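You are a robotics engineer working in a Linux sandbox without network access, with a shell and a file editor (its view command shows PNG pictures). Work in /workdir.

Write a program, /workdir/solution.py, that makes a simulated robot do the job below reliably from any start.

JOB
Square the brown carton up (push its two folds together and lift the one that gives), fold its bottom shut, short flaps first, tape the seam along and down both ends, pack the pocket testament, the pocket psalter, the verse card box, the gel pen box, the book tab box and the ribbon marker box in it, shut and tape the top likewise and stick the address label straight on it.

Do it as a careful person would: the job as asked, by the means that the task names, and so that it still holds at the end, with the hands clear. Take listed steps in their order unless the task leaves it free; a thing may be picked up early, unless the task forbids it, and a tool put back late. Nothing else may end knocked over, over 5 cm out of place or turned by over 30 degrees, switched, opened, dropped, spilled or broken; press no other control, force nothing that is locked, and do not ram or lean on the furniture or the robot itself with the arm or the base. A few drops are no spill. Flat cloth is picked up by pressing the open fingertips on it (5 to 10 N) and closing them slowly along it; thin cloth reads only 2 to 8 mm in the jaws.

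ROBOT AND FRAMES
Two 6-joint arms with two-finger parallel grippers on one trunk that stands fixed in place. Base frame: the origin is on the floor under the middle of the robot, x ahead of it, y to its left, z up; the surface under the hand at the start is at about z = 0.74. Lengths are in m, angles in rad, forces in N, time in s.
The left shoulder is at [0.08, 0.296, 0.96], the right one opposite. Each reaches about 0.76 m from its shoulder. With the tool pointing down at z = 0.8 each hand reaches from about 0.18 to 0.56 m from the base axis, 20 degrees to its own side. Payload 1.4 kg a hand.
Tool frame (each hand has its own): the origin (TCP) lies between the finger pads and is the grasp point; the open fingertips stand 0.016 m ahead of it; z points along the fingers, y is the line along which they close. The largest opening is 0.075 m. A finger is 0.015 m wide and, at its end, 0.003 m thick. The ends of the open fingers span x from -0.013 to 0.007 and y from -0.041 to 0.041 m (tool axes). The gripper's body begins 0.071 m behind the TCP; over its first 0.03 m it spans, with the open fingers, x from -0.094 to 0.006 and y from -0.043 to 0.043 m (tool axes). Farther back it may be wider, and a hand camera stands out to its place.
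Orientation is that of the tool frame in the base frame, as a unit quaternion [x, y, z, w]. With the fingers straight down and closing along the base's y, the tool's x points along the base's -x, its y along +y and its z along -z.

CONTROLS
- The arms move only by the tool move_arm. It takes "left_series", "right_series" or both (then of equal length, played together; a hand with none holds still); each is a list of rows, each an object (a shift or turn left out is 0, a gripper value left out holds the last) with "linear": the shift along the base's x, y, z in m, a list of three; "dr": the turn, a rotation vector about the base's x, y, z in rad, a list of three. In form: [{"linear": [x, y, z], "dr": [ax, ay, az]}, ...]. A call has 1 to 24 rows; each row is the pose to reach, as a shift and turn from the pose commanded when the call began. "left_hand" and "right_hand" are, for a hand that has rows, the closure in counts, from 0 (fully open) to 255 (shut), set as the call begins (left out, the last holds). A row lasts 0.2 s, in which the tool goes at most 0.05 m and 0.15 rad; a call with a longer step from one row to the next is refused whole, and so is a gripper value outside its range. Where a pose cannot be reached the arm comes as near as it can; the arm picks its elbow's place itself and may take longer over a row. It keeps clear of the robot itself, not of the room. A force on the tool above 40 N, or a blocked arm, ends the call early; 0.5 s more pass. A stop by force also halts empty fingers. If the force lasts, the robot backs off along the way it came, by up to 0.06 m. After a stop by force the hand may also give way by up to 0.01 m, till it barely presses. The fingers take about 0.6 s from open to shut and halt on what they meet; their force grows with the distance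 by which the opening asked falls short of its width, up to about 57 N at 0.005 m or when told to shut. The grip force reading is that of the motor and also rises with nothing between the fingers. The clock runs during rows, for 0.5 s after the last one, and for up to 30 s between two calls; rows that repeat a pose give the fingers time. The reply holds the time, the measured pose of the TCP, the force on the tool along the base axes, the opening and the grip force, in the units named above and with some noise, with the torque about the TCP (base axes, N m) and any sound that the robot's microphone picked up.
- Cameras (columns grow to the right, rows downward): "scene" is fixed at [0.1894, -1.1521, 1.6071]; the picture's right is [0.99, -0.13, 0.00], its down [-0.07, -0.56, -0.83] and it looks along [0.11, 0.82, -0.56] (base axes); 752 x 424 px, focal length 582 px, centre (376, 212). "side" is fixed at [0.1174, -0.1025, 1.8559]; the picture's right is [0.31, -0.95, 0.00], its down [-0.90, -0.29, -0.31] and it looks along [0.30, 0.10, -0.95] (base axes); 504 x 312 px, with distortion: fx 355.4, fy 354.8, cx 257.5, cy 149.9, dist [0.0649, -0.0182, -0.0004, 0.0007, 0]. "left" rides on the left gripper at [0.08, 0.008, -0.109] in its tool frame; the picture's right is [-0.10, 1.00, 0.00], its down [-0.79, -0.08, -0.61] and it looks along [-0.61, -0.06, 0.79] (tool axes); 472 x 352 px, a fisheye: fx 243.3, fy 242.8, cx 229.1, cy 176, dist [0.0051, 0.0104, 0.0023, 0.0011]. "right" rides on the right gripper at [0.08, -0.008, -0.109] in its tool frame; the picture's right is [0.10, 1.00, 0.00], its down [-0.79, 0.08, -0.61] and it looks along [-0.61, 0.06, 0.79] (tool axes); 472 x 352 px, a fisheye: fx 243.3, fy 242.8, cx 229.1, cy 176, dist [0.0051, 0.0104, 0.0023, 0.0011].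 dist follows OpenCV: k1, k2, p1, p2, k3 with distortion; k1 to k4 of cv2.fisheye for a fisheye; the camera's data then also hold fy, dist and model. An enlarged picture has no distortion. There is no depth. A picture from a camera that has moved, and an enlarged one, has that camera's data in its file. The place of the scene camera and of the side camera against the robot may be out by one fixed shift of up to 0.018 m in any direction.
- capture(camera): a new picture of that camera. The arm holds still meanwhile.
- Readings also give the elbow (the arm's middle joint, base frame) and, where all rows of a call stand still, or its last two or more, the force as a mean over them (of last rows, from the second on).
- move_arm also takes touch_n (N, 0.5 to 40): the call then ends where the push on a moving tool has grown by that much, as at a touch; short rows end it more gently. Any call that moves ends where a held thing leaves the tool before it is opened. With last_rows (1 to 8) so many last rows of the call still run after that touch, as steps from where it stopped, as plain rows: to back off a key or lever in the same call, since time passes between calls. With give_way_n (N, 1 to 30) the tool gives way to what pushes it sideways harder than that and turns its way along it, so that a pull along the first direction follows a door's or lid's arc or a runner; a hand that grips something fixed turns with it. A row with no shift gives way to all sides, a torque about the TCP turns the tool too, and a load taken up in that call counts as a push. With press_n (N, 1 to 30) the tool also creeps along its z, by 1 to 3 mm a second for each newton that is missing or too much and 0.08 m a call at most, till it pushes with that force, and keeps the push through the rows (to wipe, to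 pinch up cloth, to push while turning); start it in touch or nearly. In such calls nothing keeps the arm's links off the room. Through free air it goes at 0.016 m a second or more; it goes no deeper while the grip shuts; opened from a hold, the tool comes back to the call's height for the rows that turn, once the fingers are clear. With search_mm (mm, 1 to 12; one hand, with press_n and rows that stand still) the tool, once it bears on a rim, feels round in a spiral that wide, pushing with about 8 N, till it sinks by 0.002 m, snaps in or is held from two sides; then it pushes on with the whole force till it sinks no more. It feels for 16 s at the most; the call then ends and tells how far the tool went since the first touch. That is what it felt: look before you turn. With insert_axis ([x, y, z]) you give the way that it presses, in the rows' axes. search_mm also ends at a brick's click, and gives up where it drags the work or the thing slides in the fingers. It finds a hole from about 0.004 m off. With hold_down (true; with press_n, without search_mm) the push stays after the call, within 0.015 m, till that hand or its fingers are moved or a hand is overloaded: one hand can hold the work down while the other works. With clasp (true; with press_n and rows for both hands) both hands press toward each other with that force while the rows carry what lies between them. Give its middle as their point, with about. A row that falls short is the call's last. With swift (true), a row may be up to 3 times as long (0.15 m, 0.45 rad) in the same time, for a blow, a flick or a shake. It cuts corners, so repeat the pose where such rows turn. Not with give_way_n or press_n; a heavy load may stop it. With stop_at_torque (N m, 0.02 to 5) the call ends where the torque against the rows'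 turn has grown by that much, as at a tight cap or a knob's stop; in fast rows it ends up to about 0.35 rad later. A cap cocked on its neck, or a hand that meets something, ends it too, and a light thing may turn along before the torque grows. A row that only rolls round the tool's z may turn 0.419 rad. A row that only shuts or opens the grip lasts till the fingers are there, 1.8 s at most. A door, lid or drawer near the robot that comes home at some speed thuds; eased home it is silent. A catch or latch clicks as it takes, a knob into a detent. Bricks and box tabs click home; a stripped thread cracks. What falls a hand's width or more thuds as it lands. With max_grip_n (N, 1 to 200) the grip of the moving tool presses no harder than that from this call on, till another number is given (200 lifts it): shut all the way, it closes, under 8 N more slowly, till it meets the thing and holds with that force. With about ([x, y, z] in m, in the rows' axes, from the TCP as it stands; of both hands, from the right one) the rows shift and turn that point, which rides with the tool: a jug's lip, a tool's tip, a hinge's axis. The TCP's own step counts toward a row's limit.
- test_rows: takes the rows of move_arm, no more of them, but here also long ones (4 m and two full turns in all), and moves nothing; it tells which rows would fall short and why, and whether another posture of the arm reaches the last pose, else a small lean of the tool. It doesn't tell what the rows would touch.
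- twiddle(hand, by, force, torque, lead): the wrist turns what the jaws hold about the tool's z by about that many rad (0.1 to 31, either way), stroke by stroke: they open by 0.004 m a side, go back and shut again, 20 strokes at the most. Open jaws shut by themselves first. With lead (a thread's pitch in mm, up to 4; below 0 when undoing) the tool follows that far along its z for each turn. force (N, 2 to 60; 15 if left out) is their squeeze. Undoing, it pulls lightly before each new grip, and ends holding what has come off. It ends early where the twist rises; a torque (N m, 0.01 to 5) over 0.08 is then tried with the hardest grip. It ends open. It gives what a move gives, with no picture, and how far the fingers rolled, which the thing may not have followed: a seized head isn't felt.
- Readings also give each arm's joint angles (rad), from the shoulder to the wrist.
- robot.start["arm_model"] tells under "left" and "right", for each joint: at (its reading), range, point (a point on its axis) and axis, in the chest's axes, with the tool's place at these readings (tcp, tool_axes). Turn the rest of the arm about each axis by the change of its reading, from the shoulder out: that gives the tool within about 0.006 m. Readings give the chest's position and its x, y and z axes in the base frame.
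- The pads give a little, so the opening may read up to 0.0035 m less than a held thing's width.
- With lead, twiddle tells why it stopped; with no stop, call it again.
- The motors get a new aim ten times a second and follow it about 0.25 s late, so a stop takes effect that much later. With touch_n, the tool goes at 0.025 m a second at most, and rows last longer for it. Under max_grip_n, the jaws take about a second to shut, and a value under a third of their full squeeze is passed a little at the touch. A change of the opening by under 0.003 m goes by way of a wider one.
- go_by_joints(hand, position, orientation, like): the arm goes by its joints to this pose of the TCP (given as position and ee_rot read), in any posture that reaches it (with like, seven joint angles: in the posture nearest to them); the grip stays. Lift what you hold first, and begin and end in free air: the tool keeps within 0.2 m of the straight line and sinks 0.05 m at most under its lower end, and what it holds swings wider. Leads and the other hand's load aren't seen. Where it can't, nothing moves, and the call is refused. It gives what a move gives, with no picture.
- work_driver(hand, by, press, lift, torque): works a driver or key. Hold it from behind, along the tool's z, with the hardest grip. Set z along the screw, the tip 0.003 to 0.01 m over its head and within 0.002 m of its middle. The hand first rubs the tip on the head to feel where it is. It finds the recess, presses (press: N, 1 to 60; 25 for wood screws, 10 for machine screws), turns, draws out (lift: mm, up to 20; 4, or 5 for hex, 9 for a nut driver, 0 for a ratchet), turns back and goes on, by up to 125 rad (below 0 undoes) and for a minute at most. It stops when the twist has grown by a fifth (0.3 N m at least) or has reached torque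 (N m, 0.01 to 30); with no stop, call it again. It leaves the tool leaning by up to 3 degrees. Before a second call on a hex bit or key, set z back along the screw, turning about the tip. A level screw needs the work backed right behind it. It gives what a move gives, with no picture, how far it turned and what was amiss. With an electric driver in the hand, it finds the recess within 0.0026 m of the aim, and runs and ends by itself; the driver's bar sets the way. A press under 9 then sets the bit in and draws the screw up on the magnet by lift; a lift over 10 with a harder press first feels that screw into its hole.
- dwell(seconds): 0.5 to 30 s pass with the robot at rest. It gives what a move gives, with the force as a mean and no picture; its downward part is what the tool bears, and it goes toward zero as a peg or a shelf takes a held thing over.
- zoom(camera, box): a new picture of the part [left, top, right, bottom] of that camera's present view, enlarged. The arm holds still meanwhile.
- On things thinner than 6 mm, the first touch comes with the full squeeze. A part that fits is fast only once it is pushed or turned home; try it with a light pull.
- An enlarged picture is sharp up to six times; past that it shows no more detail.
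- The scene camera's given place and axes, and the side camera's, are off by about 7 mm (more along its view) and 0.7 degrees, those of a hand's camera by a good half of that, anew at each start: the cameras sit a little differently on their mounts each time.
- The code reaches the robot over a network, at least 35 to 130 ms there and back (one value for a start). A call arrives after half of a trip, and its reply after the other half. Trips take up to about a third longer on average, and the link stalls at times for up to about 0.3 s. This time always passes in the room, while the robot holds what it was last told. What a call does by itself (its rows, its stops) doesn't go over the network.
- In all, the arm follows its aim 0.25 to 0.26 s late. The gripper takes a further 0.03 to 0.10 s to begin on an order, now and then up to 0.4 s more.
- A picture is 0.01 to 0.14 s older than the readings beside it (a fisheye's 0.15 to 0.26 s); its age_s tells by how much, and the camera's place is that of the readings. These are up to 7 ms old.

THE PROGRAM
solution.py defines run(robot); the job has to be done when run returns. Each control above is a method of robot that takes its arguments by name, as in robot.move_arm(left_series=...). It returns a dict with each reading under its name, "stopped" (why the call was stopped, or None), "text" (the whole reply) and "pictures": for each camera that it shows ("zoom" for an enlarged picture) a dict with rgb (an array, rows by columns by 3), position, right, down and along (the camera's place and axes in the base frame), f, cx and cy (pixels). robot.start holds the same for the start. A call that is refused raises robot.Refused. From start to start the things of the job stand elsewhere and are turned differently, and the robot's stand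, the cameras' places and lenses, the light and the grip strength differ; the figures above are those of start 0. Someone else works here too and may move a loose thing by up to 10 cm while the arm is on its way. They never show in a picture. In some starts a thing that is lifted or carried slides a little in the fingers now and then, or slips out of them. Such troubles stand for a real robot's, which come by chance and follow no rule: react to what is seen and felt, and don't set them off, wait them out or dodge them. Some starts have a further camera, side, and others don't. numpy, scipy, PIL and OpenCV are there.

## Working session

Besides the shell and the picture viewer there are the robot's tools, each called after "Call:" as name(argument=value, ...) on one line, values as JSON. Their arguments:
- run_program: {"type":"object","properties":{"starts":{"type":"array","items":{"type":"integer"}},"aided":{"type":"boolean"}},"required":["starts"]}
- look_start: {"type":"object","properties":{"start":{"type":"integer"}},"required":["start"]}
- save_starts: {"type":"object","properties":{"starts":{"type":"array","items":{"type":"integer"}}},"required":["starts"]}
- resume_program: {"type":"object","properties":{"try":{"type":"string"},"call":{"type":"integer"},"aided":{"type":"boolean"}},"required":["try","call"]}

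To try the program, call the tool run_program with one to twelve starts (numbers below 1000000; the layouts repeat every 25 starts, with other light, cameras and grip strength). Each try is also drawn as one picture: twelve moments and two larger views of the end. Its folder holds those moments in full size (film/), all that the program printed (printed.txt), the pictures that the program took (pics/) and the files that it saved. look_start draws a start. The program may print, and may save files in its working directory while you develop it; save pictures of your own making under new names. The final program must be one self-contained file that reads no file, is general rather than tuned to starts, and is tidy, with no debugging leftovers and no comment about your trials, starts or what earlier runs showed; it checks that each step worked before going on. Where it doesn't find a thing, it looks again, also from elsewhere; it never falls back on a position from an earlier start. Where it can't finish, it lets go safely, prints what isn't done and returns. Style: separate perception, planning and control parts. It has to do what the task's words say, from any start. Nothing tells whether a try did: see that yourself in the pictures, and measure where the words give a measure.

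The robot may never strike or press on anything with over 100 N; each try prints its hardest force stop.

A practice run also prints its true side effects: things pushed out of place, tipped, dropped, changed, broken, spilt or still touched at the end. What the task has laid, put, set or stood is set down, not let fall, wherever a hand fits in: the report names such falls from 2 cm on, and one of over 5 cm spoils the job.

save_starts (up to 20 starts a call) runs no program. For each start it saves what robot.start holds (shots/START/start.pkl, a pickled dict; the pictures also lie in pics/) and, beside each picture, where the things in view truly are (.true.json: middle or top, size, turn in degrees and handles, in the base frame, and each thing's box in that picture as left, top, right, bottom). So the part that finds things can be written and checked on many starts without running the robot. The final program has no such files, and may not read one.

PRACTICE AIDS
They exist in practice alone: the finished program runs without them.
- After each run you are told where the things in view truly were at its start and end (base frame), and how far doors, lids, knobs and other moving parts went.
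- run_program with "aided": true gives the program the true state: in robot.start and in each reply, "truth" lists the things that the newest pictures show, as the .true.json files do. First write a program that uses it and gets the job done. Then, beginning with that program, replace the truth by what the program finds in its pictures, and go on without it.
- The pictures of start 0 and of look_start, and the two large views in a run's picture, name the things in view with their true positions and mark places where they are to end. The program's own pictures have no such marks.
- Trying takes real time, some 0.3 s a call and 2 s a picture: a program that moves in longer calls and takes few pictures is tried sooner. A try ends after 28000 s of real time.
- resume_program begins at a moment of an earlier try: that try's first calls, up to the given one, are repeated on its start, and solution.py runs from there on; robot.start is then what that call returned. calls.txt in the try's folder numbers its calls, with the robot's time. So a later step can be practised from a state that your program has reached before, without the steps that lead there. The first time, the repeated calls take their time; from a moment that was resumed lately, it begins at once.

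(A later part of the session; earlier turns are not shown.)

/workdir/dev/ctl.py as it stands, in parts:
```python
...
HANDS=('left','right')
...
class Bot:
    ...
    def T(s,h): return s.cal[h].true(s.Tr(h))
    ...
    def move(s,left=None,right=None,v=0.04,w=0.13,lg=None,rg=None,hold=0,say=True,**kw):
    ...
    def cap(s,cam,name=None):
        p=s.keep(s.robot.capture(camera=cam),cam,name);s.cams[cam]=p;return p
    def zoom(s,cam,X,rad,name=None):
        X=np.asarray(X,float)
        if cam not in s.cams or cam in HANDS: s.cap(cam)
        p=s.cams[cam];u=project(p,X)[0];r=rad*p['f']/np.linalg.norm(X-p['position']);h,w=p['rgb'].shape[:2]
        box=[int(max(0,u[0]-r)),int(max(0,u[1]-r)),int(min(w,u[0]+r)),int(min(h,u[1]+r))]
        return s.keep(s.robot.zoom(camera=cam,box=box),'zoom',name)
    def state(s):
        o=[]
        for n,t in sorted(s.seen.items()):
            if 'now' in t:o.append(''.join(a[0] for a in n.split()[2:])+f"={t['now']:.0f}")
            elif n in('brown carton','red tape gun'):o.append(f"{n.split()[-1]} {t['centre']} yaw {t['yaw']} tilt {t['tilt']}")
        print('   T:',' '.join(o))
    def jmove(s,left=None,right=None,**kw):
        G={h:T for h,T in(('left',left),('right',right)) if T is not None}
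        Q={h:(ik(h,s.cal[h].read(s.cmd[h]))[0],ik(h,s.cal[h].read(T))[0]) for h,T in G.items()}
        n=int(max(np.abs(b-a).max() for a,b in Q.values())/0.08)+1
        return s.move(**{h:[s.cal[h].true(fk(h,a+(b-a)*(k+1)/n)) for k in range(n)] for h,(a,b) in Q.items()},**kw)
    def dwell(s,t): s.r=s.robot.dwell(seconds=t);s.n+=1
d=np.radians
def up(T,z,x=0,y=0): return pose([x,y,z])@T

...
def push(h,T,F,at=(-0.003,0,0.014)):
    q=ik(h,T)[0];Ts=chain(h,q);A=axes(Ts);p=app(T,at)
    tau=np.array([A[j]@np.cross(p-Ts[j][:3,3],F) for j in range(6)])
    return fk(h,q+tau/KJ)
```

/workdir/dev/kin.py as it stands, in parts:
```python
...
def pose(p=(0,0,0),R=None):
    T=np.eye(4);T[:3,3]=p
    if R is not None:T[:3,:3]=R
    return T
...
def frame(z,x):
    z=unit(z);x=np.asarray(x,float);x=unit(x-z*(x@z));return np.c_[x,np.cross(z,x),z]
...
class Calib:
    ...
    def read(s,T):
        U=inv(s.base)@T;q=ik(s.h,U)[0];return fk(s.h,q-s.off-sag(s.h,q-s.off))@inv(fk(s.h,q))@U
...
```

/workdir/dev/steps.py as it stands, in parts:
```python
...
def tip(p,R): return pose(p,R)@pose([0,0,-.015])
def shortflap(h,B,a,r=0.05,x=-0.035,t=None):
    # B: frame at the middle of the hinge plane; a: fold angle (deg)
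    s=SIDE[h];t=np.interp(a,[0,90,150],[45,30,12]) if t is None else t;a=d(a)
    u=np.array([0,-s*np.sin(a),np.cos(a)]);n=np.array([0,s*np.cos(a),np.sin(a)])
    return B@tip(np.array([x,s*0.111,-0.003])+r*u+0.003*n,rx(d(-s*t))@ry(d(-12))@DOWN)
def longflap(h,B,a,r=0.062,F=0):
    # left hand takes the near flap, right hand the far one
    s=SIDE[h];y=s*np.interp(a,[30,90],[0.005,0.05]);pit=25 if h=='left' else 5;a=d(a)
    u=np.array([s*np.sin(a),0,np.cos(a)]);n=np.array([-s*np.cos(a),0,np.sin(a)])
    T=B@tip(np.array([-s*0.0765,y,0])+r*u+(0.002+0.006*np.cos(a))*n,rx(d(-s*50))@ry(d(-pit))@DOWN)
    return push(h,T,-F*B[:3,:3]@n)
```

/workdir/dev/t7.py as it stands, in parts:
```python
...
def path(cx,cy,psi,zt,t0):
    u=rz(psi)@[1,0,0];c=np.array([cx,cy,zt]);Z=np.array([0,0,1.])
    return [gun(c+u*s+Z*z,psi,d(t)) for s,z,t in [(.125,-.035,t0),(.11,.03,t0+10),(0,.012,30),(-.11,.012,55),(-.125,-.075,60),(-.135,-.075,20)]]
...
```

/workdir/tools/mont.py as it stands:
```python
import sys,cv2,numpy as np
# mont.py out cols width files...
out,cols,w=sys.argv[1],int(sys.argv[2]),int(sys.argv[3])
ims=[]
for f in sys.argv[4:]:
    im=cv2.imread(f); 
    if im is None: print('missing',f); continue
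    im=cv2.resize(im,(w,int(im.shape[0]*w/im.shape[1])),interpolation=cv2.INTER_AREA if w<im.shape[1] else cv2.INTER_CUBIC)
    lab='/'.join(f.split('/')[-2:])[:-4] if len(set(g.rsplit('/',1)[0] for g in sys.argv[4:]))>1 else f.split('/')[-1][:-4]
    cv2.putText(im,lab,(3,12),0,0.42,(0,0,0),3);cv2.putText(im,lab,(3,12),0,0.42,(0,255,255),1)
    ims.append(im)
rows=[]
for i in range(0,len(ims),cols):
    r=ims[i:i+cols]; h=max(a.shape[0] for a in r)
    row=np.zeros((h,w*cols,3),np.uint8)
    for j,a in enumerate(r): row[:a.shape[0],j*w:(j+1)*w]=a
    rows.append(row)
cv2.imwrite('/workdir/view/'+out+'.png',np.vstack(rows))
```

Call:
resume_program(try="026_start10", call=48, aided=true)

```text
start 10: the program ran to its end; ended at 98 s after 8 calls; force stops 0; side effects: kit carton back bottom is still touched; kit carton front bottom is still touched; picture: runs/027_start10/film.png
truly, at the start (base frame, m): brown carton middle [0.387, -0.009, 0.742], turned -100.0 degrees; pocket testament middle [0.304, 0.186, 0.752], turned -78.0 degrees; brown carton inside top [0.343, -0.001, 0.818], turned -100.0 degrees; pocket psalter middle [0.255, 0.299, 0.749], turned 80.0 degrees; verse card box middle [0.423, 0.167, 0.752], turned -91.0 degrees; gel pen box middle [0.547, 0.259, 0.751], turned -179.0 degrees; book tab box middle [0.431, 0.303, 0.75], turned -149.0 degrees; ribbon marker box middle [0.648, 0.311, 0.75], turned -68.0 degrees; address label middle [0.446, -0.493, 0.815], turned -92.0 degrees; brown carton back bottom flap middle [0.274, -0.142, 0.751], turned to 0.0 degrees (shut 90.0, open 0.0); brown carton front bottom flap middle [0.3, 0.006, 0.742], turned to 0.0 degrees (shut 90.0, open 0.0); brown carton left bottom flap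 middle [0.309, 0.04, 0.748], turned to 0.0 degrees (shut 90.0, open 0.0); brown carton right bottom flap middle [0.272, -0.177, 0.744], turned to -0.0 degrees (shut 90.0, open 0.0); brown carton back wall middle [0.362, -0.157, 0.751], turned to 178.0 degrees (shut 90.0, open 0.0); brown carton left wall middle [0.393, 0.026, 0.748], turned to 2.0 degrees (shut 90.0, open 0.0); brown carton right wall middle [0.356, -0.192, 0.744], turned to 2.0 degrees (shut 90.0, open 0.0)
truly, at the end (base frame, m): brown carton middle [0.317, -0.051, 0.866], turned -93.0 degrees; pocket testament middle [0.304, 0.186, 0.752], turned -78.0 degrees; brown carton inside top [0.394, -0.055, 0.911], turned -93.0 degrees; pocket psalter middle [0.255, 0.299, 0.749], turned 80.0 degrees; verse card box middle [0.423, 0.167, 0.752], turned -91.0 degrees; gel pen box middle [0.547, 0.259, 0.751], turned -179.0 degrees; book tab box middle [0.431, 0.303, 0.75], turned -149.0 degrees; ribbon marker box middle [0.648, 0.311, 0.75], turned -68.0 degrees; address label middle [0.446, -0.493, 0.815], turned -92.0 degrees; brown carton back bottom flap middle [0.465, -0.058, 0.955], turned to 9.4 degrees (shut 90.0, open 0.0); brown carton front bottom flap middle [0.324, -0.052, 0.955], turned to 9.4 degrees (shut 90.0, open 0.0); brown carton right bottom flap middle [0.39, -0.13, 0.924], turned to 72.9 degrees (shut 90.0, open 0.0); brown carton back wall middle [0.471, -0.059, 0.866], turned to 90.1 degrees (shut 90.0, open 0.0); brown carton left bottom flap middle [0.398, 0.02, 0.924], turned to 72.8 degrees (shut 90.0, open 0.0); brown carton right wall middle [0.389, -0.167, 0.866], turned to 89.9 degrees (shut 90.0, open 0.0); brown carton left wall middle [0.4, 0.057, 0.866], turned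 to 89.9 degrees (shut 90.0, open 0.0)
truly, parts that move: brown carton back bottom flap turns from 90 (shut) to 0 (open) degrees: 0 at the start, 0 to 9.4 on the way, 9.4 at the end; brown carton front bottom flap turns from 90 (shut) to 0 (open) degrees: 0 at the start, 0 to 9.4 on the way, 9.4 at the end; brown carton left bottom flap turns from 90 (shut) to 0 (open) degrees: 0 at the start, 0 to 135.2 on the way, 72.8 at the end; brown carton right bottom flap turns from 90 (shut) to 0 (open) degrees: -0 at the start, -0 to 135.6 on the way, 72.9 at the end; brown carton back wall turns from 90 (shut) to 0 (open) degrees: 178 at the start, 89.9 to 178 on the way, 90.1 at the end; brown carton left wall turns from 90 (shut) to 0 (open) degrees: 2 at the start, 2 to 90.1 on the way, 89.9 at the end; brown carton right wall turns from 90 (shut) to 0 (open) degrees: 2 at the start, 2 to 90.1 on the way, 89.9 at the end; brown carton left top flap turns from 90 (shut) to 0 (open) degrees: 1.4 at the start, 1.3 to 1.4 on the way, 1.3 at the end
   T: carton [0.309, -0.05, 0.866] yaw -89.0 tilt 90 bbf=0 bw=92 fbf=1 lbf=73 ltf=1 lw=88 rbf=72 rw=88
#52 t=93.8 l p=[ 0.2822 -0.032   0.9824] e=[-0.3  1.6 -1.3] er=[ 0.1 -0.1 -0.5] F=[-0.4  0.4  2.5] w=0.0002
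#52 t=93.8 r p=[ 0.4801 -0.0664  0.9833] e=[-1.7 -0.9 -1.3] er=[-0.3 -0.3 -0.4] F=[-0.1 -1.   1.3] w=0.0002
   T: carton [0.309, -0.05, 0.866] yaw -89.0 tilt 90 bbf=0 bw=92 fbf=1 ftf=0 lbf=73 lw=88 rbf=72 rw=88
#54 t=96.0 l p=[ 0.3076 -0.0329  0.9854] e=[-8.3 -0.3 -1.5] er=[-0.2  1.9 -1.2] F=[-7.9  4.8  0.1] w=0.0002
#54 t=96.0 r p=[ 0.4609 -0.0681  0.9844] e=[12.7 -2.6 -2.5] er=[-0.6 -3.3 -0.7] F=[10.1 -1.   0.2] w=0.0002
   T: carton [0.311, -0.049, 0.866] yaw -92.0 tilt 90 bbf=9 bw=90 fbf=9 ftf=0 lbf=73 lw=90 rbf=73 rw=90
#55 t=98.0 l p=[ 0.3145 -0.035   0.9845] e=[-20.   -4.7   4.7] er=[-1.7  3.8 -4.1] F=[-15.4  11.8  12.9] w=0.0002
#55 t=98.0 r p=[ 0.4644 -0.0706  0.9831] e=[36.  -4.1  3.1] er=[ -0.8 -10.7  -1.7] F=[12.9 -4.7  4.9] w=0.0002
   T: carton [0.317, -0.051, 0.866] yaw -93.0 tilt 90 bbf=9 bw=90 fbf=9 ftf=-4 lbf=73 lw=90 rbf=73 rw=90
   T: carton [0.317, -0.051, 0.866] yaw -93.0 tilt 90 bbf=9 bw=90 fbf=9 ftf=-4 lbf=73 lw=90 rbf=73 rw=90
```

```bash
cd /workdir; tools/v 2 600
```

```text
(no output)
```

View /workdir/view/a.png

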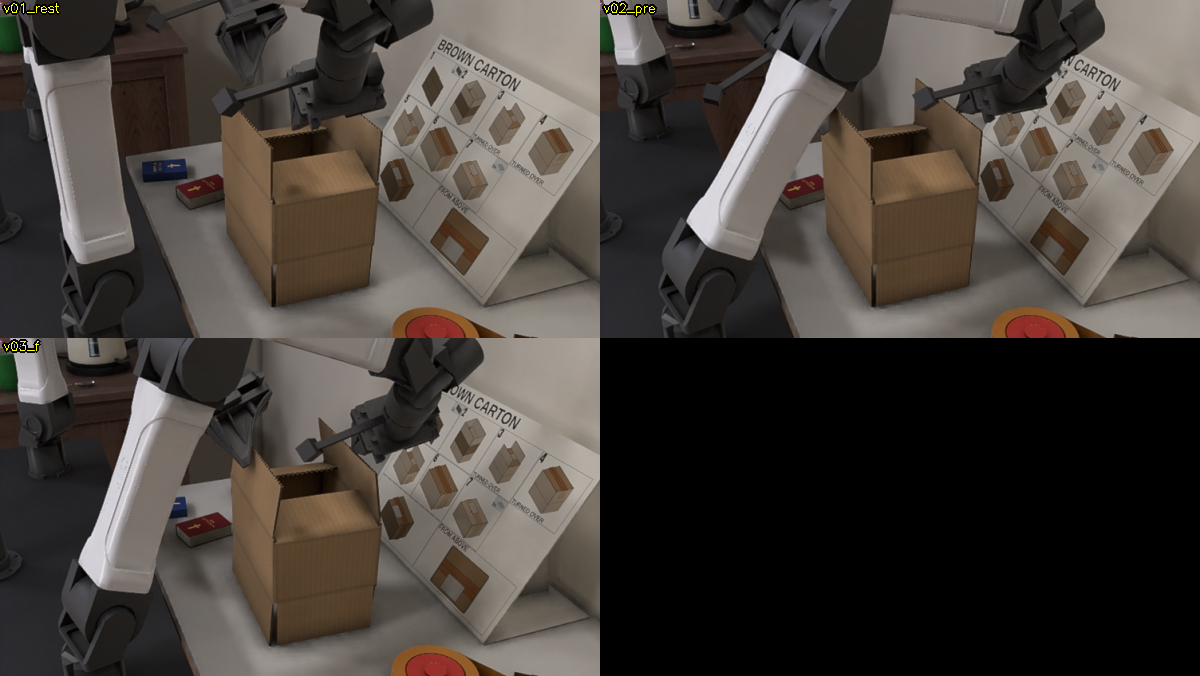

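```bash
cd /workdir
cat > solution.py <<'E'
import sys; sys.path.insert(0,'/workdir/dev')
from steps import *
def run(robot):
    b=Bot(robot,10,26,48)
    B=b.mem['B']
    b.cap('scene')
    def cyc(t,F=0):
        b.move(**{h:[shortflap(h,B,a) for a in range(75,151,15)] for h in HANDS},v=0.012,say=False)
        if F: b.move(**{h:push(h,shortflap(h,B,140),np.array([0,SIDE[h]*.5*F,-F])) for h in HANDS},v=0.005,hold=2)
        if t:b.dwell(t)
        b.state()
        b.move(**{h:[shortflap(h,B,a) for a in range(135,44,-15)] for h in HANDS},v=0.015,say=False);print(t,F,end='');b.state()
    cyc(0);cyc(0);cyc(5);cyc(30);b.dwell(10);b.cap('scene');b.state();cyc(0,12);cyc(0,25);b.dwell(10);b.cap('scene');b.state()
E
```

```text
(no output)
```

Call:
resume_program(try="026_start10", call=48, aided=true)

```text
start 10: the program ran to its end; ended at 187 s after 21 calls; force stops 0; side effects: none; picture: runs/028_start10/film.png
truly, at the start (base frame, m): brown carton middle [0.387, -0.009, 0.742], turned -100.0 degrees; pocket testament middle [0.304, 0.186, 0.752], turned -78.0 degrees; brown carton inside top [0.343, -0.001, 0.818], turned -100.0 degrees; pocket psalter middle [0.255, 0.299, 0.749], turned 80.0 degrees; verse card box middle [0.423, 0.167, 0.752], turned -91.0 degrees; gel pen box middle [0.547, 0.259, 0.751], turned -179.0 degrees; book tab box middle [0.431, 0.303, 0.75], turned -149.0 degrees; ribbon marker box middle [0.648, 0.311, 0.75], turned -68.0 degrees; address label middle [0.446, -0.493, 0.815], turned -92.0 degrees; brown carton back bottom flap middle [0.274, -0.142, 0.751], turned to 0.0 degrees (shut 90.0, open 0.0); brown carton front bottom flap middle [0.3, 0.006, 0.742], turned to 0.0 degrees (shut 90.0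, open 0.0); brown carton left bottom flap middle [0.309, 0.04, 0.748], turned to 0.0 degrees (shut 90.0, open 0.0); brown carton right bottom flap middle [0.272, -0.177, 0.744], turned to -0.0 degrees (shut 90.0, open 0.0); brown carton back wall middle [0.362, -0.157, 0.751], turned to 178.0 degrees (shut 90.0, open 0.0); brown carton left wall middle [0.393, 0.026, 0.748], turned to 2.0 degrees (shut 90.0, open 0.0); brown carton right wall middle [0.356, -0.192, 0.744], turned to 2.0 degrees (shut 90.0, open 0.0)
truly, at the end (base frame, m): brown carton middle [0.3, -0.047, 0.866], turned -90.0 degrees; pocket testament middle [0.304, 0.186, 0.752], turned -78.0 degrees; pocket psalter middle [0.255, 0.299, 0.749], turned 80.0 degrees; verse card box middle [0.423, 0.167, 0.752], turned -91.0 degrees; gel pen box middle [0.547, 0.259, 0.751], turned -179.0 degrees; book tab box middle [0.431, 0.303, 0.75], turned -149.0 degrees; ribbon marker box middle [0.648, 0.311, 0.75], turned -68.0 degrees; address label middle [0.446, -0.493, 0.815], turned -92.0 degrees; brown carton left bottom flap middle [0.376, 0.023, 0.907], turned to 100.0 degrees (shut 90.0, open 0.0); brown carton right bottom flap middle [0.378, -0.125, 0.906], turned to 100.6 degrees (shut 90.0, open 0.0); brown carton front bottom flap middle [0.301, -0.047, 0.955], turned to 0.7 degrees (shut 90.0, open 0.0); brown carton left wall middle [0.378, 0.061, 0.866], turned to 87.4 degrees (shut 90.0, open 0.0); brown carton right wall middle [0.376, -0.163, 0.866], turned to 87.4 degrees (shut 90.0, open 0.0); brown carton back bottom flap middle [0.454, -0.055, 0.955], turned to 0.0 degrees (shut 90.0, open 0.0); brown carton back wall middle [0.454, -0.055, 0.866], turned to 92.6 degrees (shut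 90.0, open 0.0); brown carton left top flap middle [0.378, 0.06, 0.782], turned to 1.2 degrees (shut 90.0, open 0.0)
truly, parts that move: brown carton back bottom flap turns from 90 (shut) to 0 (open) degrees: 0 at the start, 0 to 0 on the way, 0 at the end; brown carton front bottom flap turns from 90 (shut) to 0 (open) degrees: 0 at the start, 0 to 0.7 on the way, 0.7 at the end; brown carton left bottom flap turns from 90 (shut) to 0 (open) degrees: 0 at the start, 0 to 153.3 on the way, 100 at the end; brown carton right bottom flap turns from 90 (shut) to 0 (open) degrees: -0 at the start, -0 to 152.5 on the way, 100.6 at the end; brown carton back wall turns from 90 (shut) to 0 (open) degrees: 178 at the start, 91.8 to 178 on the way, 92.6 at the end; brown carton left wall turns from 90 (shut) to 0 (open) degrees: 2 at the start, 2 to 88.2 on the way, 87.4 at the end; brown carton right wall turns from 90 (shut) to 0 (open) degrees: 2 at the start, 2 to 88.2 on the way, 87.4 at the end; brown carton left top flap turns from 90 (shut) to 0 (open) degrees: 1.3 at the start, 1.2 to 1.3 on the way, 1.2 at the end
   T: carton [0.31, -0.05, 0.866] yaw -89.0 tilt 90 fbf=1 ftf=0 lbf=137 ltf=1 lw=88 rbf=138 rtf=-0 rw=88
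0 0   T: carton [0.31, -0.049, 0.866] yaw -89.0 tilt 90 bbf=0 bw=92 fbf=1 lbf=76 ltf=1 lw=88 rbf=75 rw=88
   T: carton [0.31, -0.049, 0.866] yaw -89.0 tilt 90 bw=92 fbf=1 lbf=137 ltf=1 lw=88 rbf=138 rtf=-0 rw=88
0 0   T: carton [0.31, -0.049, 0.866] yaw -89.0 tilt 90 bbf=0 bw=92 fbf=1 lbf=77 ltf=1 lw=88 rbf=77 rw=88
   T: carton [0.31, -0.049, 0.866] yaw -89.0 tilt 90 fbf=1 ftf=0 lbf=138 ltf=1 lw=88 rbf=137 rtf=-0 rw=88
5 0   T: carton [0.31, -0.049, 0.866] yaw -89.0 tilt 90 bbf=0 bw=93 fbf=1 lbf=87 ltf=1 lw=87 rbf=82 rw=87
   T: carton [0.31, -0.049, 0.866] yaw -89.0 tilt 90 fbf=1 ftf=0 lbf=138 ltf=1 lw=88 rbf=139 rtf=-0 rw=88
30 0   T: carton [0.31, -0.048, 0.866] yaw -89.0 tilt 90 bbf=0 bw=93 fbf=1 lbf=87 lw=87 rbf=84 rtf=-0 rw=87
   T: carton [0.31, -0.048, 0.866] yaw -89.0 tilt 90 bbf=0 bw=93 fbf=1 lbf=87 lw=87 rbf=84 rtf=-0 rw=87
#63 t=163.0 l p=[0.3421 0.043  0.882 ] e=[  9.6 -23.4   7.8] er=[-6.  -1.8  0.2] F=[ 3.6 -9.5  9.5] w=0.0002
#63 t=163.0 r p=[ 0.3436 -0.1398  0.8825] e=[ 9.6 18.   5.1] er=[ 5.  -1.9 -0.5] F=[0.4 6.9 3.9] w=0.0002
   T: carton [0.304, -0.048, 0.866] yaw -89.0 tilt 90 fbf=1 ftf=2 lbf=152 ltf=1 lw=86 rbf=151 rtf=-0 rw=86
0 12   T: carton [0.305, -0.047, 0.866] yaw -90.0 tilt 90 bbf=0 bw=93 fbf=1 lbf=98 ltf=1 lw=87 rbf=98 rw=87
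#66 t=173.1 l p=[0.338  0.0479 0.8789] e=[ 23.8 -57.4  14.9] er=[-15.   -5.3   1. ] F=[  1.8 -17.4  23.5] w=0.0002
#66 t=173.1 r p=[ 0.3387 -0.1447  0.8794] e=[21.3 44.7 10.9] er=[12.1 -4.4 -2.2] F=[ 2.5 12.6 19.1] w=0.0002
   T: carton [0.297, -0.048, 0.866] yaw -90.0 tilt 90 fbf=1 lbf=153 ltf=1 lw=86 rbf=152 rtf=-0 rw=86
0 25   T: carton [0.3, -0.047, 0.866] yaw -90.0 tilt 90 bbf=0 bw=93 fbf=1 lbf=100 ltf=1 lw=87 rbf=101 rw=87
   T: carton [0.3, -0.047, 0.866] yaw -90.0 tilt 90 bbf=0 bw=93 fbf=1 lbf=100 ltf=1 lw=87 rbf=101 rw=87
```

```bash
cd /workdir
cat > solution.py <<'E'
import sys; sys.path.insert(0,'/workdir/dev')
from steps import *
def run(robot):
    b=Bot(robot,10,25,31)
    B=b.mem['B']=pose([0.386,-0.049,0.916])
    def look(n):
        b.zoom('scene',app(B,[0,0,0]),0.25,n);b.state()
    b.move(left=up(b.cmd['left'],0.02,y=0.03),right=up(b.cmd['right'],0.02,y=-0.03),lg=255,rg=255,say=False)
    b.jmove(**{h:up(shortflap(h,B,0),0,y=SIDE[h]*.03) for h in HANDS},say=False)
    b.cap('scene')
    b.move(**{h:[shortflap(h,B,a,F=min(a/8,3.5)) for a in range(-5,146,10)] for h in HANDS},v=0.012);b.dwell(3);b.state()
    b.move(**{h:[shortflap(h,B,a) for a in (130,110,90,60,30)]+[up(shortflap(h,B,30),0.05)] for h in HANDS},say=False);b.state()
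    b.move(**{h:[up(longflap(h,B,-12),0.035),longflap(h,B,-12)] for h in HANDS},hold=2,say=False)
    a0=0
    for a1 in (30,60,90):
        b.move(**{h:[longflap(h,B,a,F=min(a/10,4)) for a in range(a0,a1+1,15)] for h in HANDS},v=0.008,hold=3);b.state();a0=a1
        look('f')
        if b.seen['brown carton back bottom flap']['now']<a1-20:return
    b.dwell(5)
    b.move(**{h:[longflap(h,B,a) for a in range(90,-1,-15)] for h in HANDS},v=0.015,say=False);look('rel')
E
python3 - <<'E'
s=open('/workdir/dev/steps.py').read()
s=s.replace("x=-0.035,t=None):","x=-0.035,t=None,F=0):").replace("[45,30,12]","[45,25,8]")
s=s.replace("    return B@tip(np.array([x,s*0.111,-0.003])+r*u+0.003*n,rx(d(-s*t))@ry(d(-12))@DOWN)","    return push(h,B@tip(np.array([x,s*0.111,-0.003])+r*u+0.003*n,rx(d(-s*t))@ry(d(-12))@DOWN),-F*B[:3,:3]@n)")
open('/workdir/dev/steps.py','w').write(s)
E
```

```text
(no output)
```

Call:
resume_program(try="025_start10", call=31, aided=true)

```text
start 10: the program ran to its end; ended at 96 s after 17 calls; force stops 0; side effects: none; picture: runs/029_start10/film.png
truly, at the start (base frame, m): brown carton middle [0.387, -0.009, 0.742], turned -100.0 degrees; pocket testament middle [0.304, 0.186, 0.752], turned -78.0 degrees; brown carton inside top [0.343, -0.001, 0.818], turned -100.0 degrees; pocket psalter middle [0.255, 0.299, 0.749], turned 80.0 degrees; verse card box middle [0.423, 0.167, 0.752], turned -91.0 degrees; gel pen box middle [0.547, 0.259, 0.751], turned -179.0 degrees; book tab box middle [0.431, 0.303, 0.75], turned -149.0 degrees; ribbon marker box middle [0.648, 0.311, 0.75], turned -68.0 degrees; address label middle [0.446, -0.493, 0.815], turned -92.0 degrees; brown carton back bottom flap middle [0.274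, -0.142, 0.751], turned to 0.0 degrees (shut 90.0, open 0.0); brown carton front bottom flap middle [0.3, 0.006, 0.742], turned to 0.0 degrees (shut 90.0, open 0.0); brown carton left bottom flap middle [0.309, 0.04, 0.748], turned to 0.0 degrees (shut 90.0, open 0.0); brown carton right bottom flap middle [0.272, -0.177, 0.744], turned to -0.0 degrees (shut 90.0, open 0.0); brown carton back wall middle [0.362, -0.157, 0.751], turned to 178.0 degrees (shut 90.0, open 0.0); brown carton left wall middle [0.393, 0.026, 0.748], turned to 2.0 degrees (shut 90.0, open 0.0); brown carton right wall middle [0.356, -0.192, 0.744], turned to 2.0 degrees (shut 90.0, open 0.0)
truly, at the end (base frame, m): brown carton middle [0.319, -0.037, 0.866], turned -98.0 degrees; pocket testament middle [0.304, 0.186, 0.752], turned -78.0 degrees; brown carton inside top [0.395, -0.048, 0.911], turned -98.0 degrees; pocket psalter middle [0.255, 0.299, 0.749], turned 80.0 degrees; verse card box middle [0.423, 0.167, 0.752], turned -91.0 degrees; gel pen box middle [0.547, 0.259, 0.751], turned -179.0 degrees; book tab box middle [0.431, 0.303, 0.75], turned -149.0 degrees; ribbon marker box middle [0.648, 0.311, 0.75], turned -68.0 degrees; address label middle [0.446, -0.493, 0.815], turned -92.0 degrees; brown carton back bottom flap middle [0.441, -0.055, 0.941], turned to 51.6 degrees (shut 90.0, open 0.0); brown carton front bottom flap middle [0.346, -0.041, 0.944], turned to 44.8 degrees (shut 90.0, open 0.0); brown carton back wall middle [0.471, -0.06, 0.866], turned to 90.4 degrees (shut 90.0, open 0.0); brown carton right bottom flap middle [0.385, -0.121, 0.915], turned to 87.3 degrees (shut 90.0, open 0.0); brown carton left bottom flap middle [0.405, 0.025, 0.915], turned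 to 86.8 degrees (shut 90.0, open 0.0); brown carton right wall middle [0.379, -0.159, 0.866], turned to 89.6 degrees (shut 90.0, open 0.0); brown carton left wall middle [0.411, 0.063, 0.866], turned to 89.6 degrees (shut 90.0, open 0.0)
truly, parts that move: brown carton back bottom flap turns from 90 (shut) to 0 (open) degrees: 0 at the start, 0 to 89.8 on the way, 51.6 at the end; brown carton front bottom flap turns from 90 (shut) to 0 (open) degrees: 0 at the start, 0 to 78.4 on the way, 44.8 at the end; brown carton left bottom flap turns from 90 (shut) to 0 (open) degrees: 0 at the start, 0 to 144.7 on the way, 86.8 at the end; brown carton right bottom flap turns from 90 (shut) to 0 (open) degrees: -0 at the start, -0 to 144 on the way, 87.3 at the end; brown carton back wall turns from 90 (shut) to 0 (open) degrees: 178 at the start, 89.6 to 178 on the way, 90.4 at the end; brown carton left wall turns from 90 (shut) to 0 (open) degrees: 2 at the start, 2 to 90.4 on the way, 89.6 at the end; brown carton right wall turns from 90 (shut) to 0 (open) degrees: 2 at the start, 2 to 90.4 on the way, 89.6 at the end; brown carton left top flap turns from 90 (shut) to 0 (open) degrees: 1.4 at the start, 1.4 to 1.4 on the way, 1.4 at the end
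#36 t=71.2 l p=[0.3477 0.0347 0.8888] e=[  4.1 -11.    4.7] er=[-3.1 -0.4  0.3] F=[-2.7  1.8  2.5] w=0.0002
#36 t=71.2 r p=[ 0.3468 -0.1327  0.8887] e=[2.8 8.9 3.7] er=[ 2.9 -0.6 -0.1] F=[4.6 2.2 3.3] w=0.0002
   T: carton [0.309, -0.051, 0.866] yaw -90.0 tilt 90 fbf=1 ftf=0 lbf=145 ltf=1 lw=90 rbf=143 rtf=-0 rw=90
   T: carton [0.309, -0.05, 0.866] yaw -90.0 tilt 90 bbf=0 bw=91 fbf=1 lbf=84 ltf=1 lw=89 rbf=83 rw=89
#40 t=81.7 l p=[ 0.3224 -0.0318  0.9795] e=[-12.   -1.6  -0.2] er=[-1.   2.3 -2.2] F=[-5.4  3.4  5.6] w=0.0002
#40 t=81.7 r p=[ 0.4471 -0.0662  0.9817] e=[18.7  0.3  1.7] er=[ 0.5 -5.2 -0.9] F=[ 8.9 -2.4  3.6] w=0.0002
   T: carton [0.308, -0.048, 0.866] yaw -93.0 tilt 90 bbf=18 bw=90 fbf=23 ftf=0 lbf=84 lw=90 rbf=84 rw=90
   T: carton [0.308, -0.048, 0.866] yaw -93.0 tilt 90 bbf=18 bw=90 fbf=23 lbf=84 lw=90 rbf=84 rw=90
#42 t=84.4 l p=[ 0.3407 -0.0153  0.9613] e=[-15.6 -10.8  10.5] er=[-4.1  2.3 -4. ] F=[-5.9 -2.2  6.4] w=0.0002
#42 t=84.4 r p=[ 0.4183 -0.088   0.9599] e=[14.6  3.4  6. ] er=[ 2.  -3.6 -0.7] F=[ 5.9 -0.1  2.1] w=0.0002
   T: carton [0.309, -0.044, 0.866] yaw -95.0 tilt 90 bbf=55 bw=91 fbf=47 lbf=87 lw=89 rbf=88 rw=89
   T: carton [0.309, -0.044, 0.866] yaw -95.0 tilt 90 bbf=55 bw=91 fbf=47 ftf=-0 lbf=87 lw=89 rbf=88 rw=89
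#44 t=87.1 l p=[0.3608 0.0042 0.9367] e=[  1.3 -13.8  22.4] er=[-5.6 -1.4 -1.9] F=[-2.3 -2.9  8.6] w=0.0002
#44 t=87.1 r p=[ 0.4001 -0.1076  0.9289] e=[0.9 7.4 9.4] er=[ 2.6  0.4 -0.3] F=[0.8 1.1 5.5] w=0.0002
   T: carton [0.317, -0.03, 0.866] yaw -97.0 tilt 90 bbf=89 bw=93 fbf=78 lbf=90 lw=87 rbf=90 rtf=-0 rw=87
   T: carton [0.317, -0.03, 0.866] yaw -97.0 tilt 90 bbf=89 bw=93 fbf=78 lbf=90 lw=87 rbf=90 rtf=-0 rw=87
   T: carton [0.319, -0.037, 0.866] yaw -98.0 tilt 90 bbf=52 bw=90 fbf=45 ftf=-1 lbf=87 lw=90 rbf=87 rw=90
```

```bash
cd /workdir; tools/v 2 600
```

```text
(no output)
```

View /workdir/view/a.png

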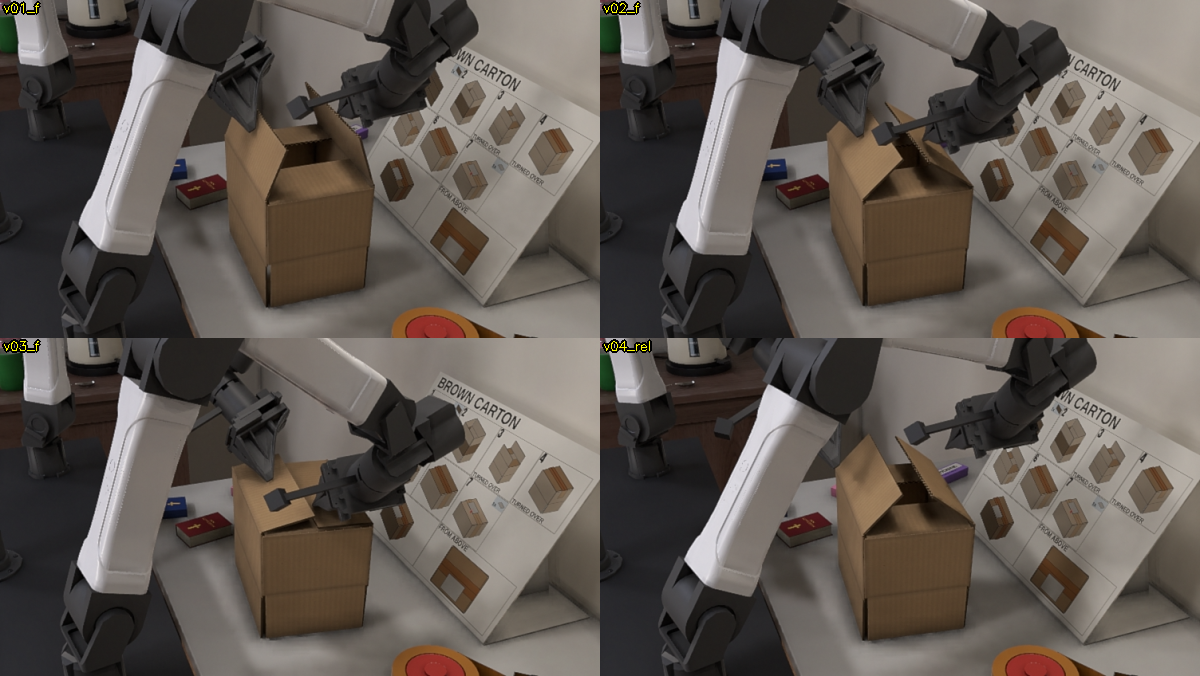

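```bash
cd /workdir
cat dev/t7.py; ls runs/00[7-9]* runs/010*; grep -l "gun" runs/*/solution.py
```

```text
from kin import *
import itertools
d=np.radians
def grip(al,gx,o,s):
    z=np.array([np.sin(al),0,-s*np.cos(al)]);x=o*np.array([np.cos(al),0,s*np.sin(al)]);return pose([gx,0.0335,0],frame(z,x))
def gun(p,psi,tilt): return pose(p,rz(psi)@np.c_[[0,0,-1],[1,0,0],[0,-1,0]]@rz(tilt))
def path(cx,cy,psi,zt,t0):
    u=rz(psi)@[1,0,0];c=np.array([cx,cy,zt]);Z=np.array([0,0,1.])
    return [gun(c+u*s+Z*z,psi,d(t)) for s,z,t in [(.125,-.035,t0),(.11,.03,t0+10),(0,.012,30),(-.11,.012,55),(-.125,-.075,60),(-.135,-.075,20)]]
for h,o,s in itertools.product(('right','left'),(1,-1),(1,-1)):
    print(h,'opp' if o>0 else 'def','top' if s>0 else 'plate')
    for psi in range(-180,180,30):
        best=[]
        for cy,al in itertools.product((-.15,-.05,.05),(0,20,40,60)):
            m=[ik(h,G@grip(d(al),-0.19,o,s)) for cx in (.33,.42) for zt in (.92,.848) for G in path(cx,cy,d(psi),zt,10)]
            k=int(np.argmin([a[1] for a in m]));best.append((round(float(np.degrees(m[k][1])),1),cy,al,k,np.degrees(m[k][0]).round().tolist(),'minq2',round(np.degrees(min(a[0][1] for a in m)))))
        best.sort(reverse=True)
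        if best[0][0]>-8:print('  ',psi,best[0])
runs/007_start10:
calls.txt
film
film.png
pics
printed.txt
solution.py
v01_r.png
v02_20.png
v03_60.png
v04_90.png
v05_50.png
v06_90.png
v07_115.png
v08_50.png
v09_later.png

runs/008_start10:
calls.txt
film
film.png
pics
printed.txt
solution.py
v01_pre.png
v02_grip.png
v03_lift.png
v04_hang.png
v05_rolled.png
v06_lifted.png
v07_lifted.png
v08_tilted.png
v09_pulled.png

runs/009_start10:
calls.txt
film
film.png
pics
printed.txt
solution.py
v01_40.png
v02_90.png
v03_40.png
v04_later.png

runs/010_start10:
calls.txt
film
film.png
pics
printed.txt
solution.py
v01_40.png
v02_90.png
v03_40.png
v04_later.png
runs/003_start0/solution.py
runs/008_start10/solution.py
```

```bash
cd /workdir; cat runs/008_start10/solution.py; cut -c1-200 runs/008_start10/printed.txt; python3 tools/mont.py a 3 450 runs/008_start10/v0[1-6]*.png; ls runs/003_start0 runs/004_start0 runs/005_start4
```

```text
import sys; sys.path.insert(0,'/workdir/dev')
from ctl import *
def grip(al,gx=-0.22): return pose([gx,0.0335,0],frame([np.sin(al),0,-np.cos(al)],[-1,0,-1e-3]))
def gun(p,psi,tilt): return pose(p,rz(psi)@np.c_[[0,0,-1],[1,0,0],[0,-1,0]]@rz(tilt))
def run(robot):
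    b=Bot(robot,10)
    G=pose([0.426,-0.351,0.769],rz(0))@pose([0.1415,-0.0505,0])
    g=grip(d(30),-0.2)
    b.move(right=up(G@g,0.08),left=pose([0.3,0.4,1.0],DOWN))
    b.move(right=G@g,rg=80,v=0.02);b.cap('right','pre')
    b.move(rg=255,hold=3);b.cap('right','grip');b.state()
    b.move(right=up(G@g,0.2),v=0.02,hold=3);b.cap('right','lift');b.state()
    P=lambda x,z,t=30:gun([x,-0.05+(x-.4)*.27,0.753+0.012+z],d(15),d(t))@g
    b.jmove(right=P(.46,0.05),hold=3);b.cap('right','hang');b.state()
    b.move(right=P(.46,0.005),v=.01,hold=3)
    b.move(right=P(.46,-0.01),v=.005,hold=3)
    b.move(right=P(.36,-0.01),v=.008,hold=3);b.zoom('side',[.4,-.05,.8],.1,'rolled');b.state()
    b.move(right=P(.34,0.03),v=.008,hold=3);b.zoom('side',[.4,-.05,.8],.1,'lifted');b.state()
    b.zoom('scene',[.4,-.05,.8],.1,'lifted')
    b.move(right=P(.34,0.03,-15),w=.08,hold=3);b.zoom('side',[.4,-.05,.8],.1,'tilted');b.state()
    b.move(right=P(.30,0.03,-15),v=.008,hold=3);b.zoom('side',[.4,-.05,.8],.1,'pulled');b.state()
#1 t=2.4 l p=[0.2988 0.3985 0.9992] e=[-1.2 -1.5 -0.8] er=[-0.3  0.1  0.3] F=[-3.  -0.8 -2. ] w=0.0752
#1 t=2.4 r p=[ 0.3654 -0.3684  0.8481] e=[-2.1 -0.4 -0.9] er=[-0.2  0.5 -0.4] F=[-4.7  2.  -0.5] w=0.0751
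#2 t=3.7 r p=[ 0.3676 -0.3682  0.768 ] e=[ 0.1 -0.2 -1. ] er=[ 0.  0. -0.] F=[-0.4  0.8  2.7] w=0.051
#4 t=5.4 r p=[ 0.3678 -0.3673  0.7682] e=[ 0.3  0.7 -0.8] er=[ 0.  0. -0.] F=[-0.1 -1.   0.4] w=0.0219
   T: carton [0.387, -0.009, 0.742] yaw -100.0 tilt 0 btf=0 bw=178 rbf=-0 rtf=-0 rw=2 gun [0.426, -0.352, 0.769] yaw 1.0 tilt 0
#6 t=8.8 r p=[ 0.356  -0.3662  0.962 ] e=[-11.5   1.8  -7. ] er=[0.  2.8 0.2] F=[ 0.4 -1.1 -6.5] w=0.0219
   T: carton [0.387, -0.009, 0.742] yaw -100.0 tilt 0 btf=0 bw=178 rbf=-0 rtf=-0 rw=2 gun [0.412, -0.35, 0.96] yaw 1.0 tilt 3
#9 t=15.0 r p=[ 0.3911 -0.0572  0.9928] e=[ -0.2  -5.  -12.2] er=[-3.5  2.2 -1.6] F=[-3.9  0.1 -3.9] w=0.0219
   T: carton [0.387, -0.009, 0.742] yaw -100.0 tilt 0 btf=0 bw=178 fbf=0 ftf=0 ltf=0 lw=2 gun [0.431, -0.05, 0.951] yaw 9.0 tilt 87
#11 t=17.3 r p=[ 0.3922 -0.0551  0.9521] e=[ 0.8 -2.9 -7.9] er=[-2.6  1.2 -1.3] F=[-0.6 -1.5  0.9] w=0.0219
#12 t=19.2 r p=[ 0.3925 -0.0525  0.9473] e=[ 1.1 -0.3  2.3] er=[-0.2 -1.1 -0.1] F=[-0.9 -0.8  4.3] w=0.0219
#13 t=23.0 r p=[ 0.2941 -0.0779  0.946 ] e=[2.7 1.3 1.1] er=[ 0.8 -3.2  0.8] F=[4.5 0.7 0.6] w=0.0219
   T: carton [0.387, -0.009, 0.742] yaw -100.0 tilt 0 bbf=0 bw=178 fbf=0 lbf=0 rbf=-0 rw=2 gun [0.337, -0.065, 0.91] yaw 17.0 tilt 90
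#15 t=25.4 r p=[ 0.2714 -0.0863  0.974 ] e=[ -0.   -1.7 -11. ] er=[-2.3  2.  -1. ] F=[ 0.2  0.1 -6.3] w=0.0219
   T: carton [0.387, -0.009, 0.742] yaw -100.0 tilt 0 bbf=0 bw=178 fbf=0 lbf=0 rbf=-0 rw=2 gun [0.311, -0.077, 0.932] yaw 12.0 tilt 88
#18 t=28.8 r p=[ 0.4222 -0.0474  0.9708] e=[ 0.9 -3.  -8.7] er=[-2.4 -0.6  0.6] F=[-8.3 -0.4 -3.3] w=0.0219
   T: carton [0.387, -0.009, 0.742] yaw -100.0 tilt 0 btf=0 bw=178 ftf=0 lbf=0 ltf=0 lw=2 gun [0.425, -0.049, 0.913] yaw -155.0 tilt 88
#20 t=31.2 r p=[ 0.3808 -0.0578  0.9701] e=[-0.5 -2.6 -9.4] er=[-2.5 -0.1  0.7] F=[ 6.4  0.5 -5.4] w=0.0219
   T: carton [0.387, -0.009, 0.742] yaw -100.0 tilt 0 bw=178 fbf=0 ftf=0 lbf=0 ltf=0 lw=2 gun [0.383, -0.059, 0.912] yaw -156.0 tilt 88
runs/003_start0:
c_right.png
calls.txt
film
film.png
pics
printed.txt
solution.py
z_carton.png
z_gun.png
z_items.png
z_label.png
z_right.png
z_sheet.png
z_sheet2.png

runs/004_start0:
calls.txt
film
film.png
g1.png
g2.png
g3.png
pics
printed.txt
s1.png
s2.png
s3.png
s4.png
s5.png
solution.py

runs/005_start4:
calls.txt
film
film.png
pics
printed.txt
solution.py
v01_r.png
v02_r.png
v03_l.png
v04_l.png
v05_r.png
```

View /workdir/view/a.png

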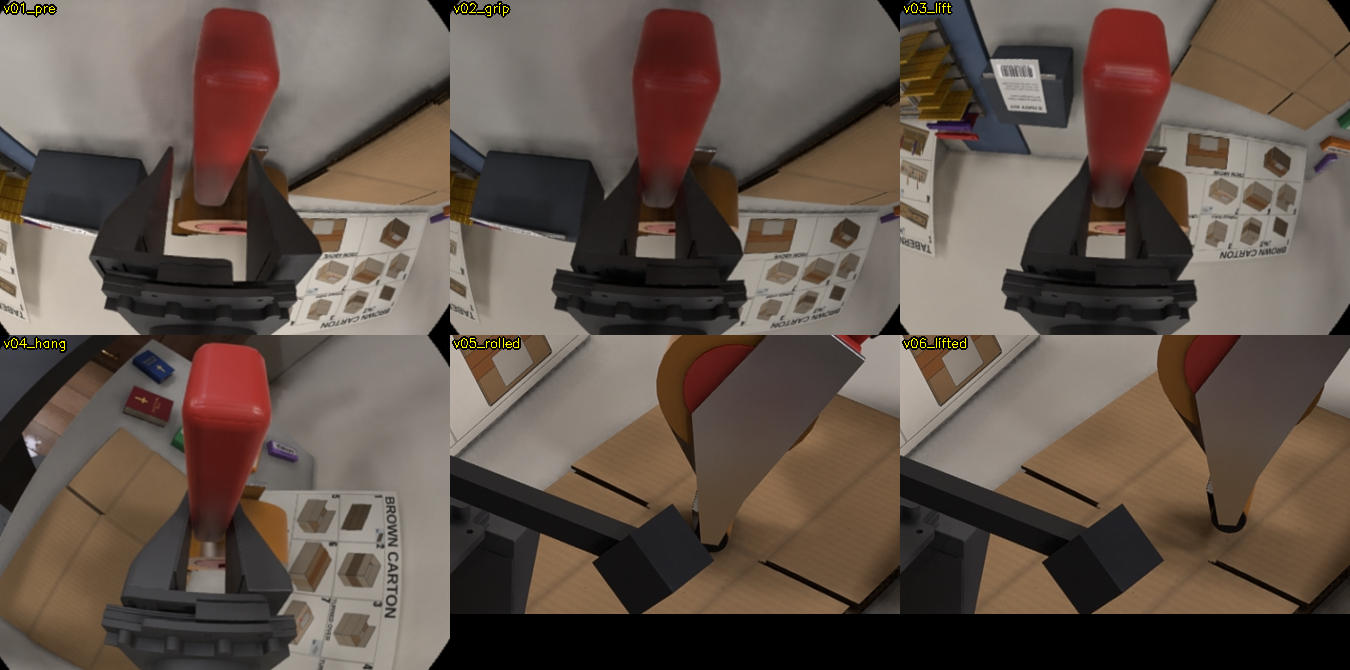

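```bash
cd /workdir; python3 tools/mont.py a 3 500 runs/004_start0/g[1-3].png runs/003_start0/z_gun.png runs/008_start10/v07*.png runs/008_start10/v08*.png; python3 tools/mont.py b 3 500 runs/004_start0/s[1-5].png runs/003_start0/z_sheet2.png
```

```text
(no output)
```

View /workdir/view/a.png

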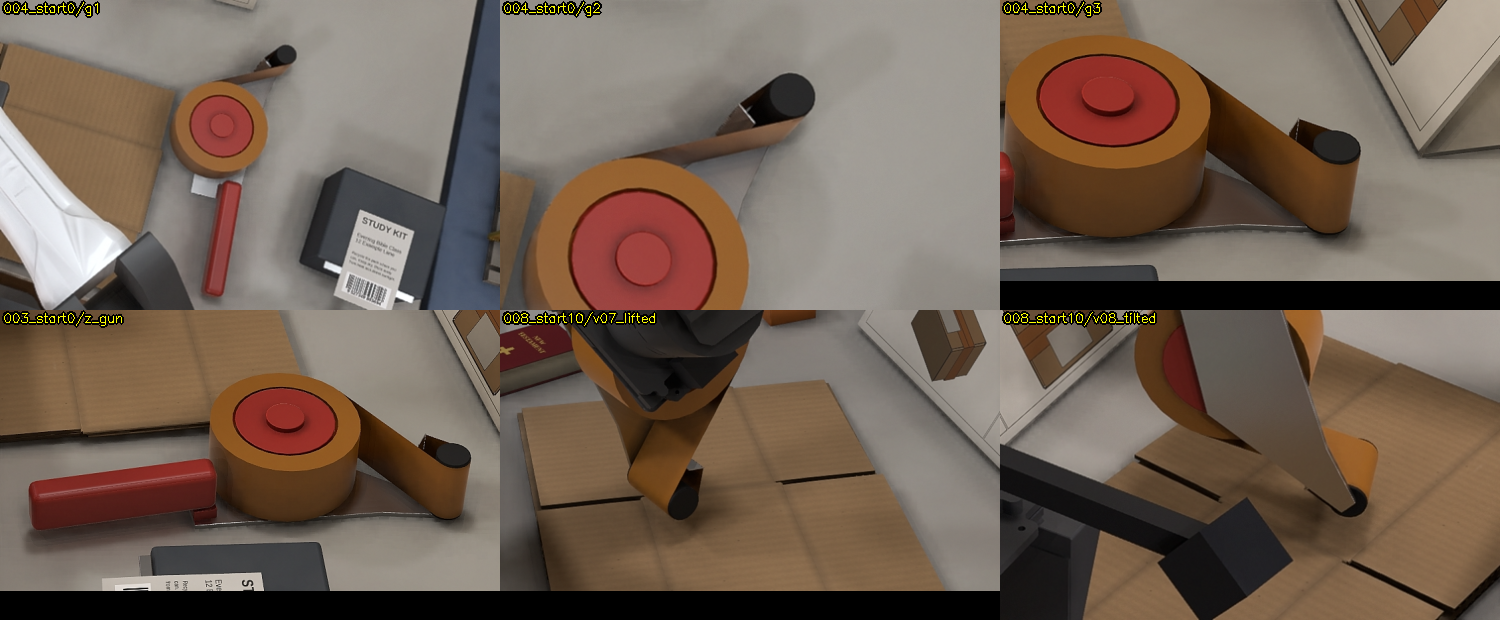

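```bash
cd /workdir; cat >> dev/steps.py <<'E'
GX=-0.245
def grip(be): be=d(be);return pose([GX,0.0335,0],frame([np.sin(be),0,-np.cos(be)],[-np.cos(be),0,-np.sin(be)]))
def gunframe(b):
    t=b.truth['red tape gun'];return pose(t['centre'],rz(d(t['yaw'])))@pose([0.1415,-0.0505,0])
def raised(G,e): P=pose([.012,0,-.029]);return G@P@pose(R=ry(d(e)))@inv(P)
def gun(B,y,z,tilt,x=0): return B@pose([x,y,z],rz(d(90))@np.c_[[0,0,-1],[1,0,0],[0,-1,0]]@rz(d(tilt)))
def takegun(b):
    G=b.mem['G']=gunframe(b)
    b.jmove(right=up(G@grip(20),0.1),rg=80,say=False)
    b.move(right=G@grip(20),v=.02,hold=1)
    b.move(rg=255,max_grip_n=12,hold=5)
    b.move(right=[raised(G,e)@grip(20+e*120/68) for e in np.arange(4,69,4)],v=.015,w=.08,hold=2);b.state()
    b.move(rg=255,max_grip_n=200,hold=3)
def bar(B,x,y,z,F=0,yaw=-35,pit=4):
    return push('left',B@pose([x,y,z],rz(d(yaw))@ry(d(pit-90))@DOWN)@pose([-.0065,0,-.015]),np.array([0,0,-F]))
E
cat > solution.py <<'E'
import sys; sys.path.insert(0,'/workdir/dev')
from steps import *
def run(robot):
    b=Bot(robot,10,29,48)
    B=b.mem['B']=pose([0.395,-0.048,0.918],rz(d(-8)))
    def look(n):
        b.zoom('scene',app(B,[0,0,0]),0.25,n);b.state()
    b.cap('scene')
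    b.move(right=up(b.cmd['right'],.04,y=-.2),left=up(b.cmd['left'],.03,y=.05),say=False)
    b.jmove(left=bar(B,.03,-.01,.075),say=False);look('pre')
    b.move(left=[bar(B,.03,-.01,.05),bar(B,.02,-.01,.02,5),bar(B,.02,-.01,0,10)],v=.008,hold=2);look('held')
    takegun(b);b.zoom('scene',b.T('right')[:3,3]-[0,0,.1],.2,'piv')
    b.move(right=up(b.cmd['right'],.1),hold=1);b.state()
    b.jmove(right=gun(B,-.2,.06,20)@grip(140),hold=2);b.state();b.cap('scene','hang')
E
```

```text
(no output)
```

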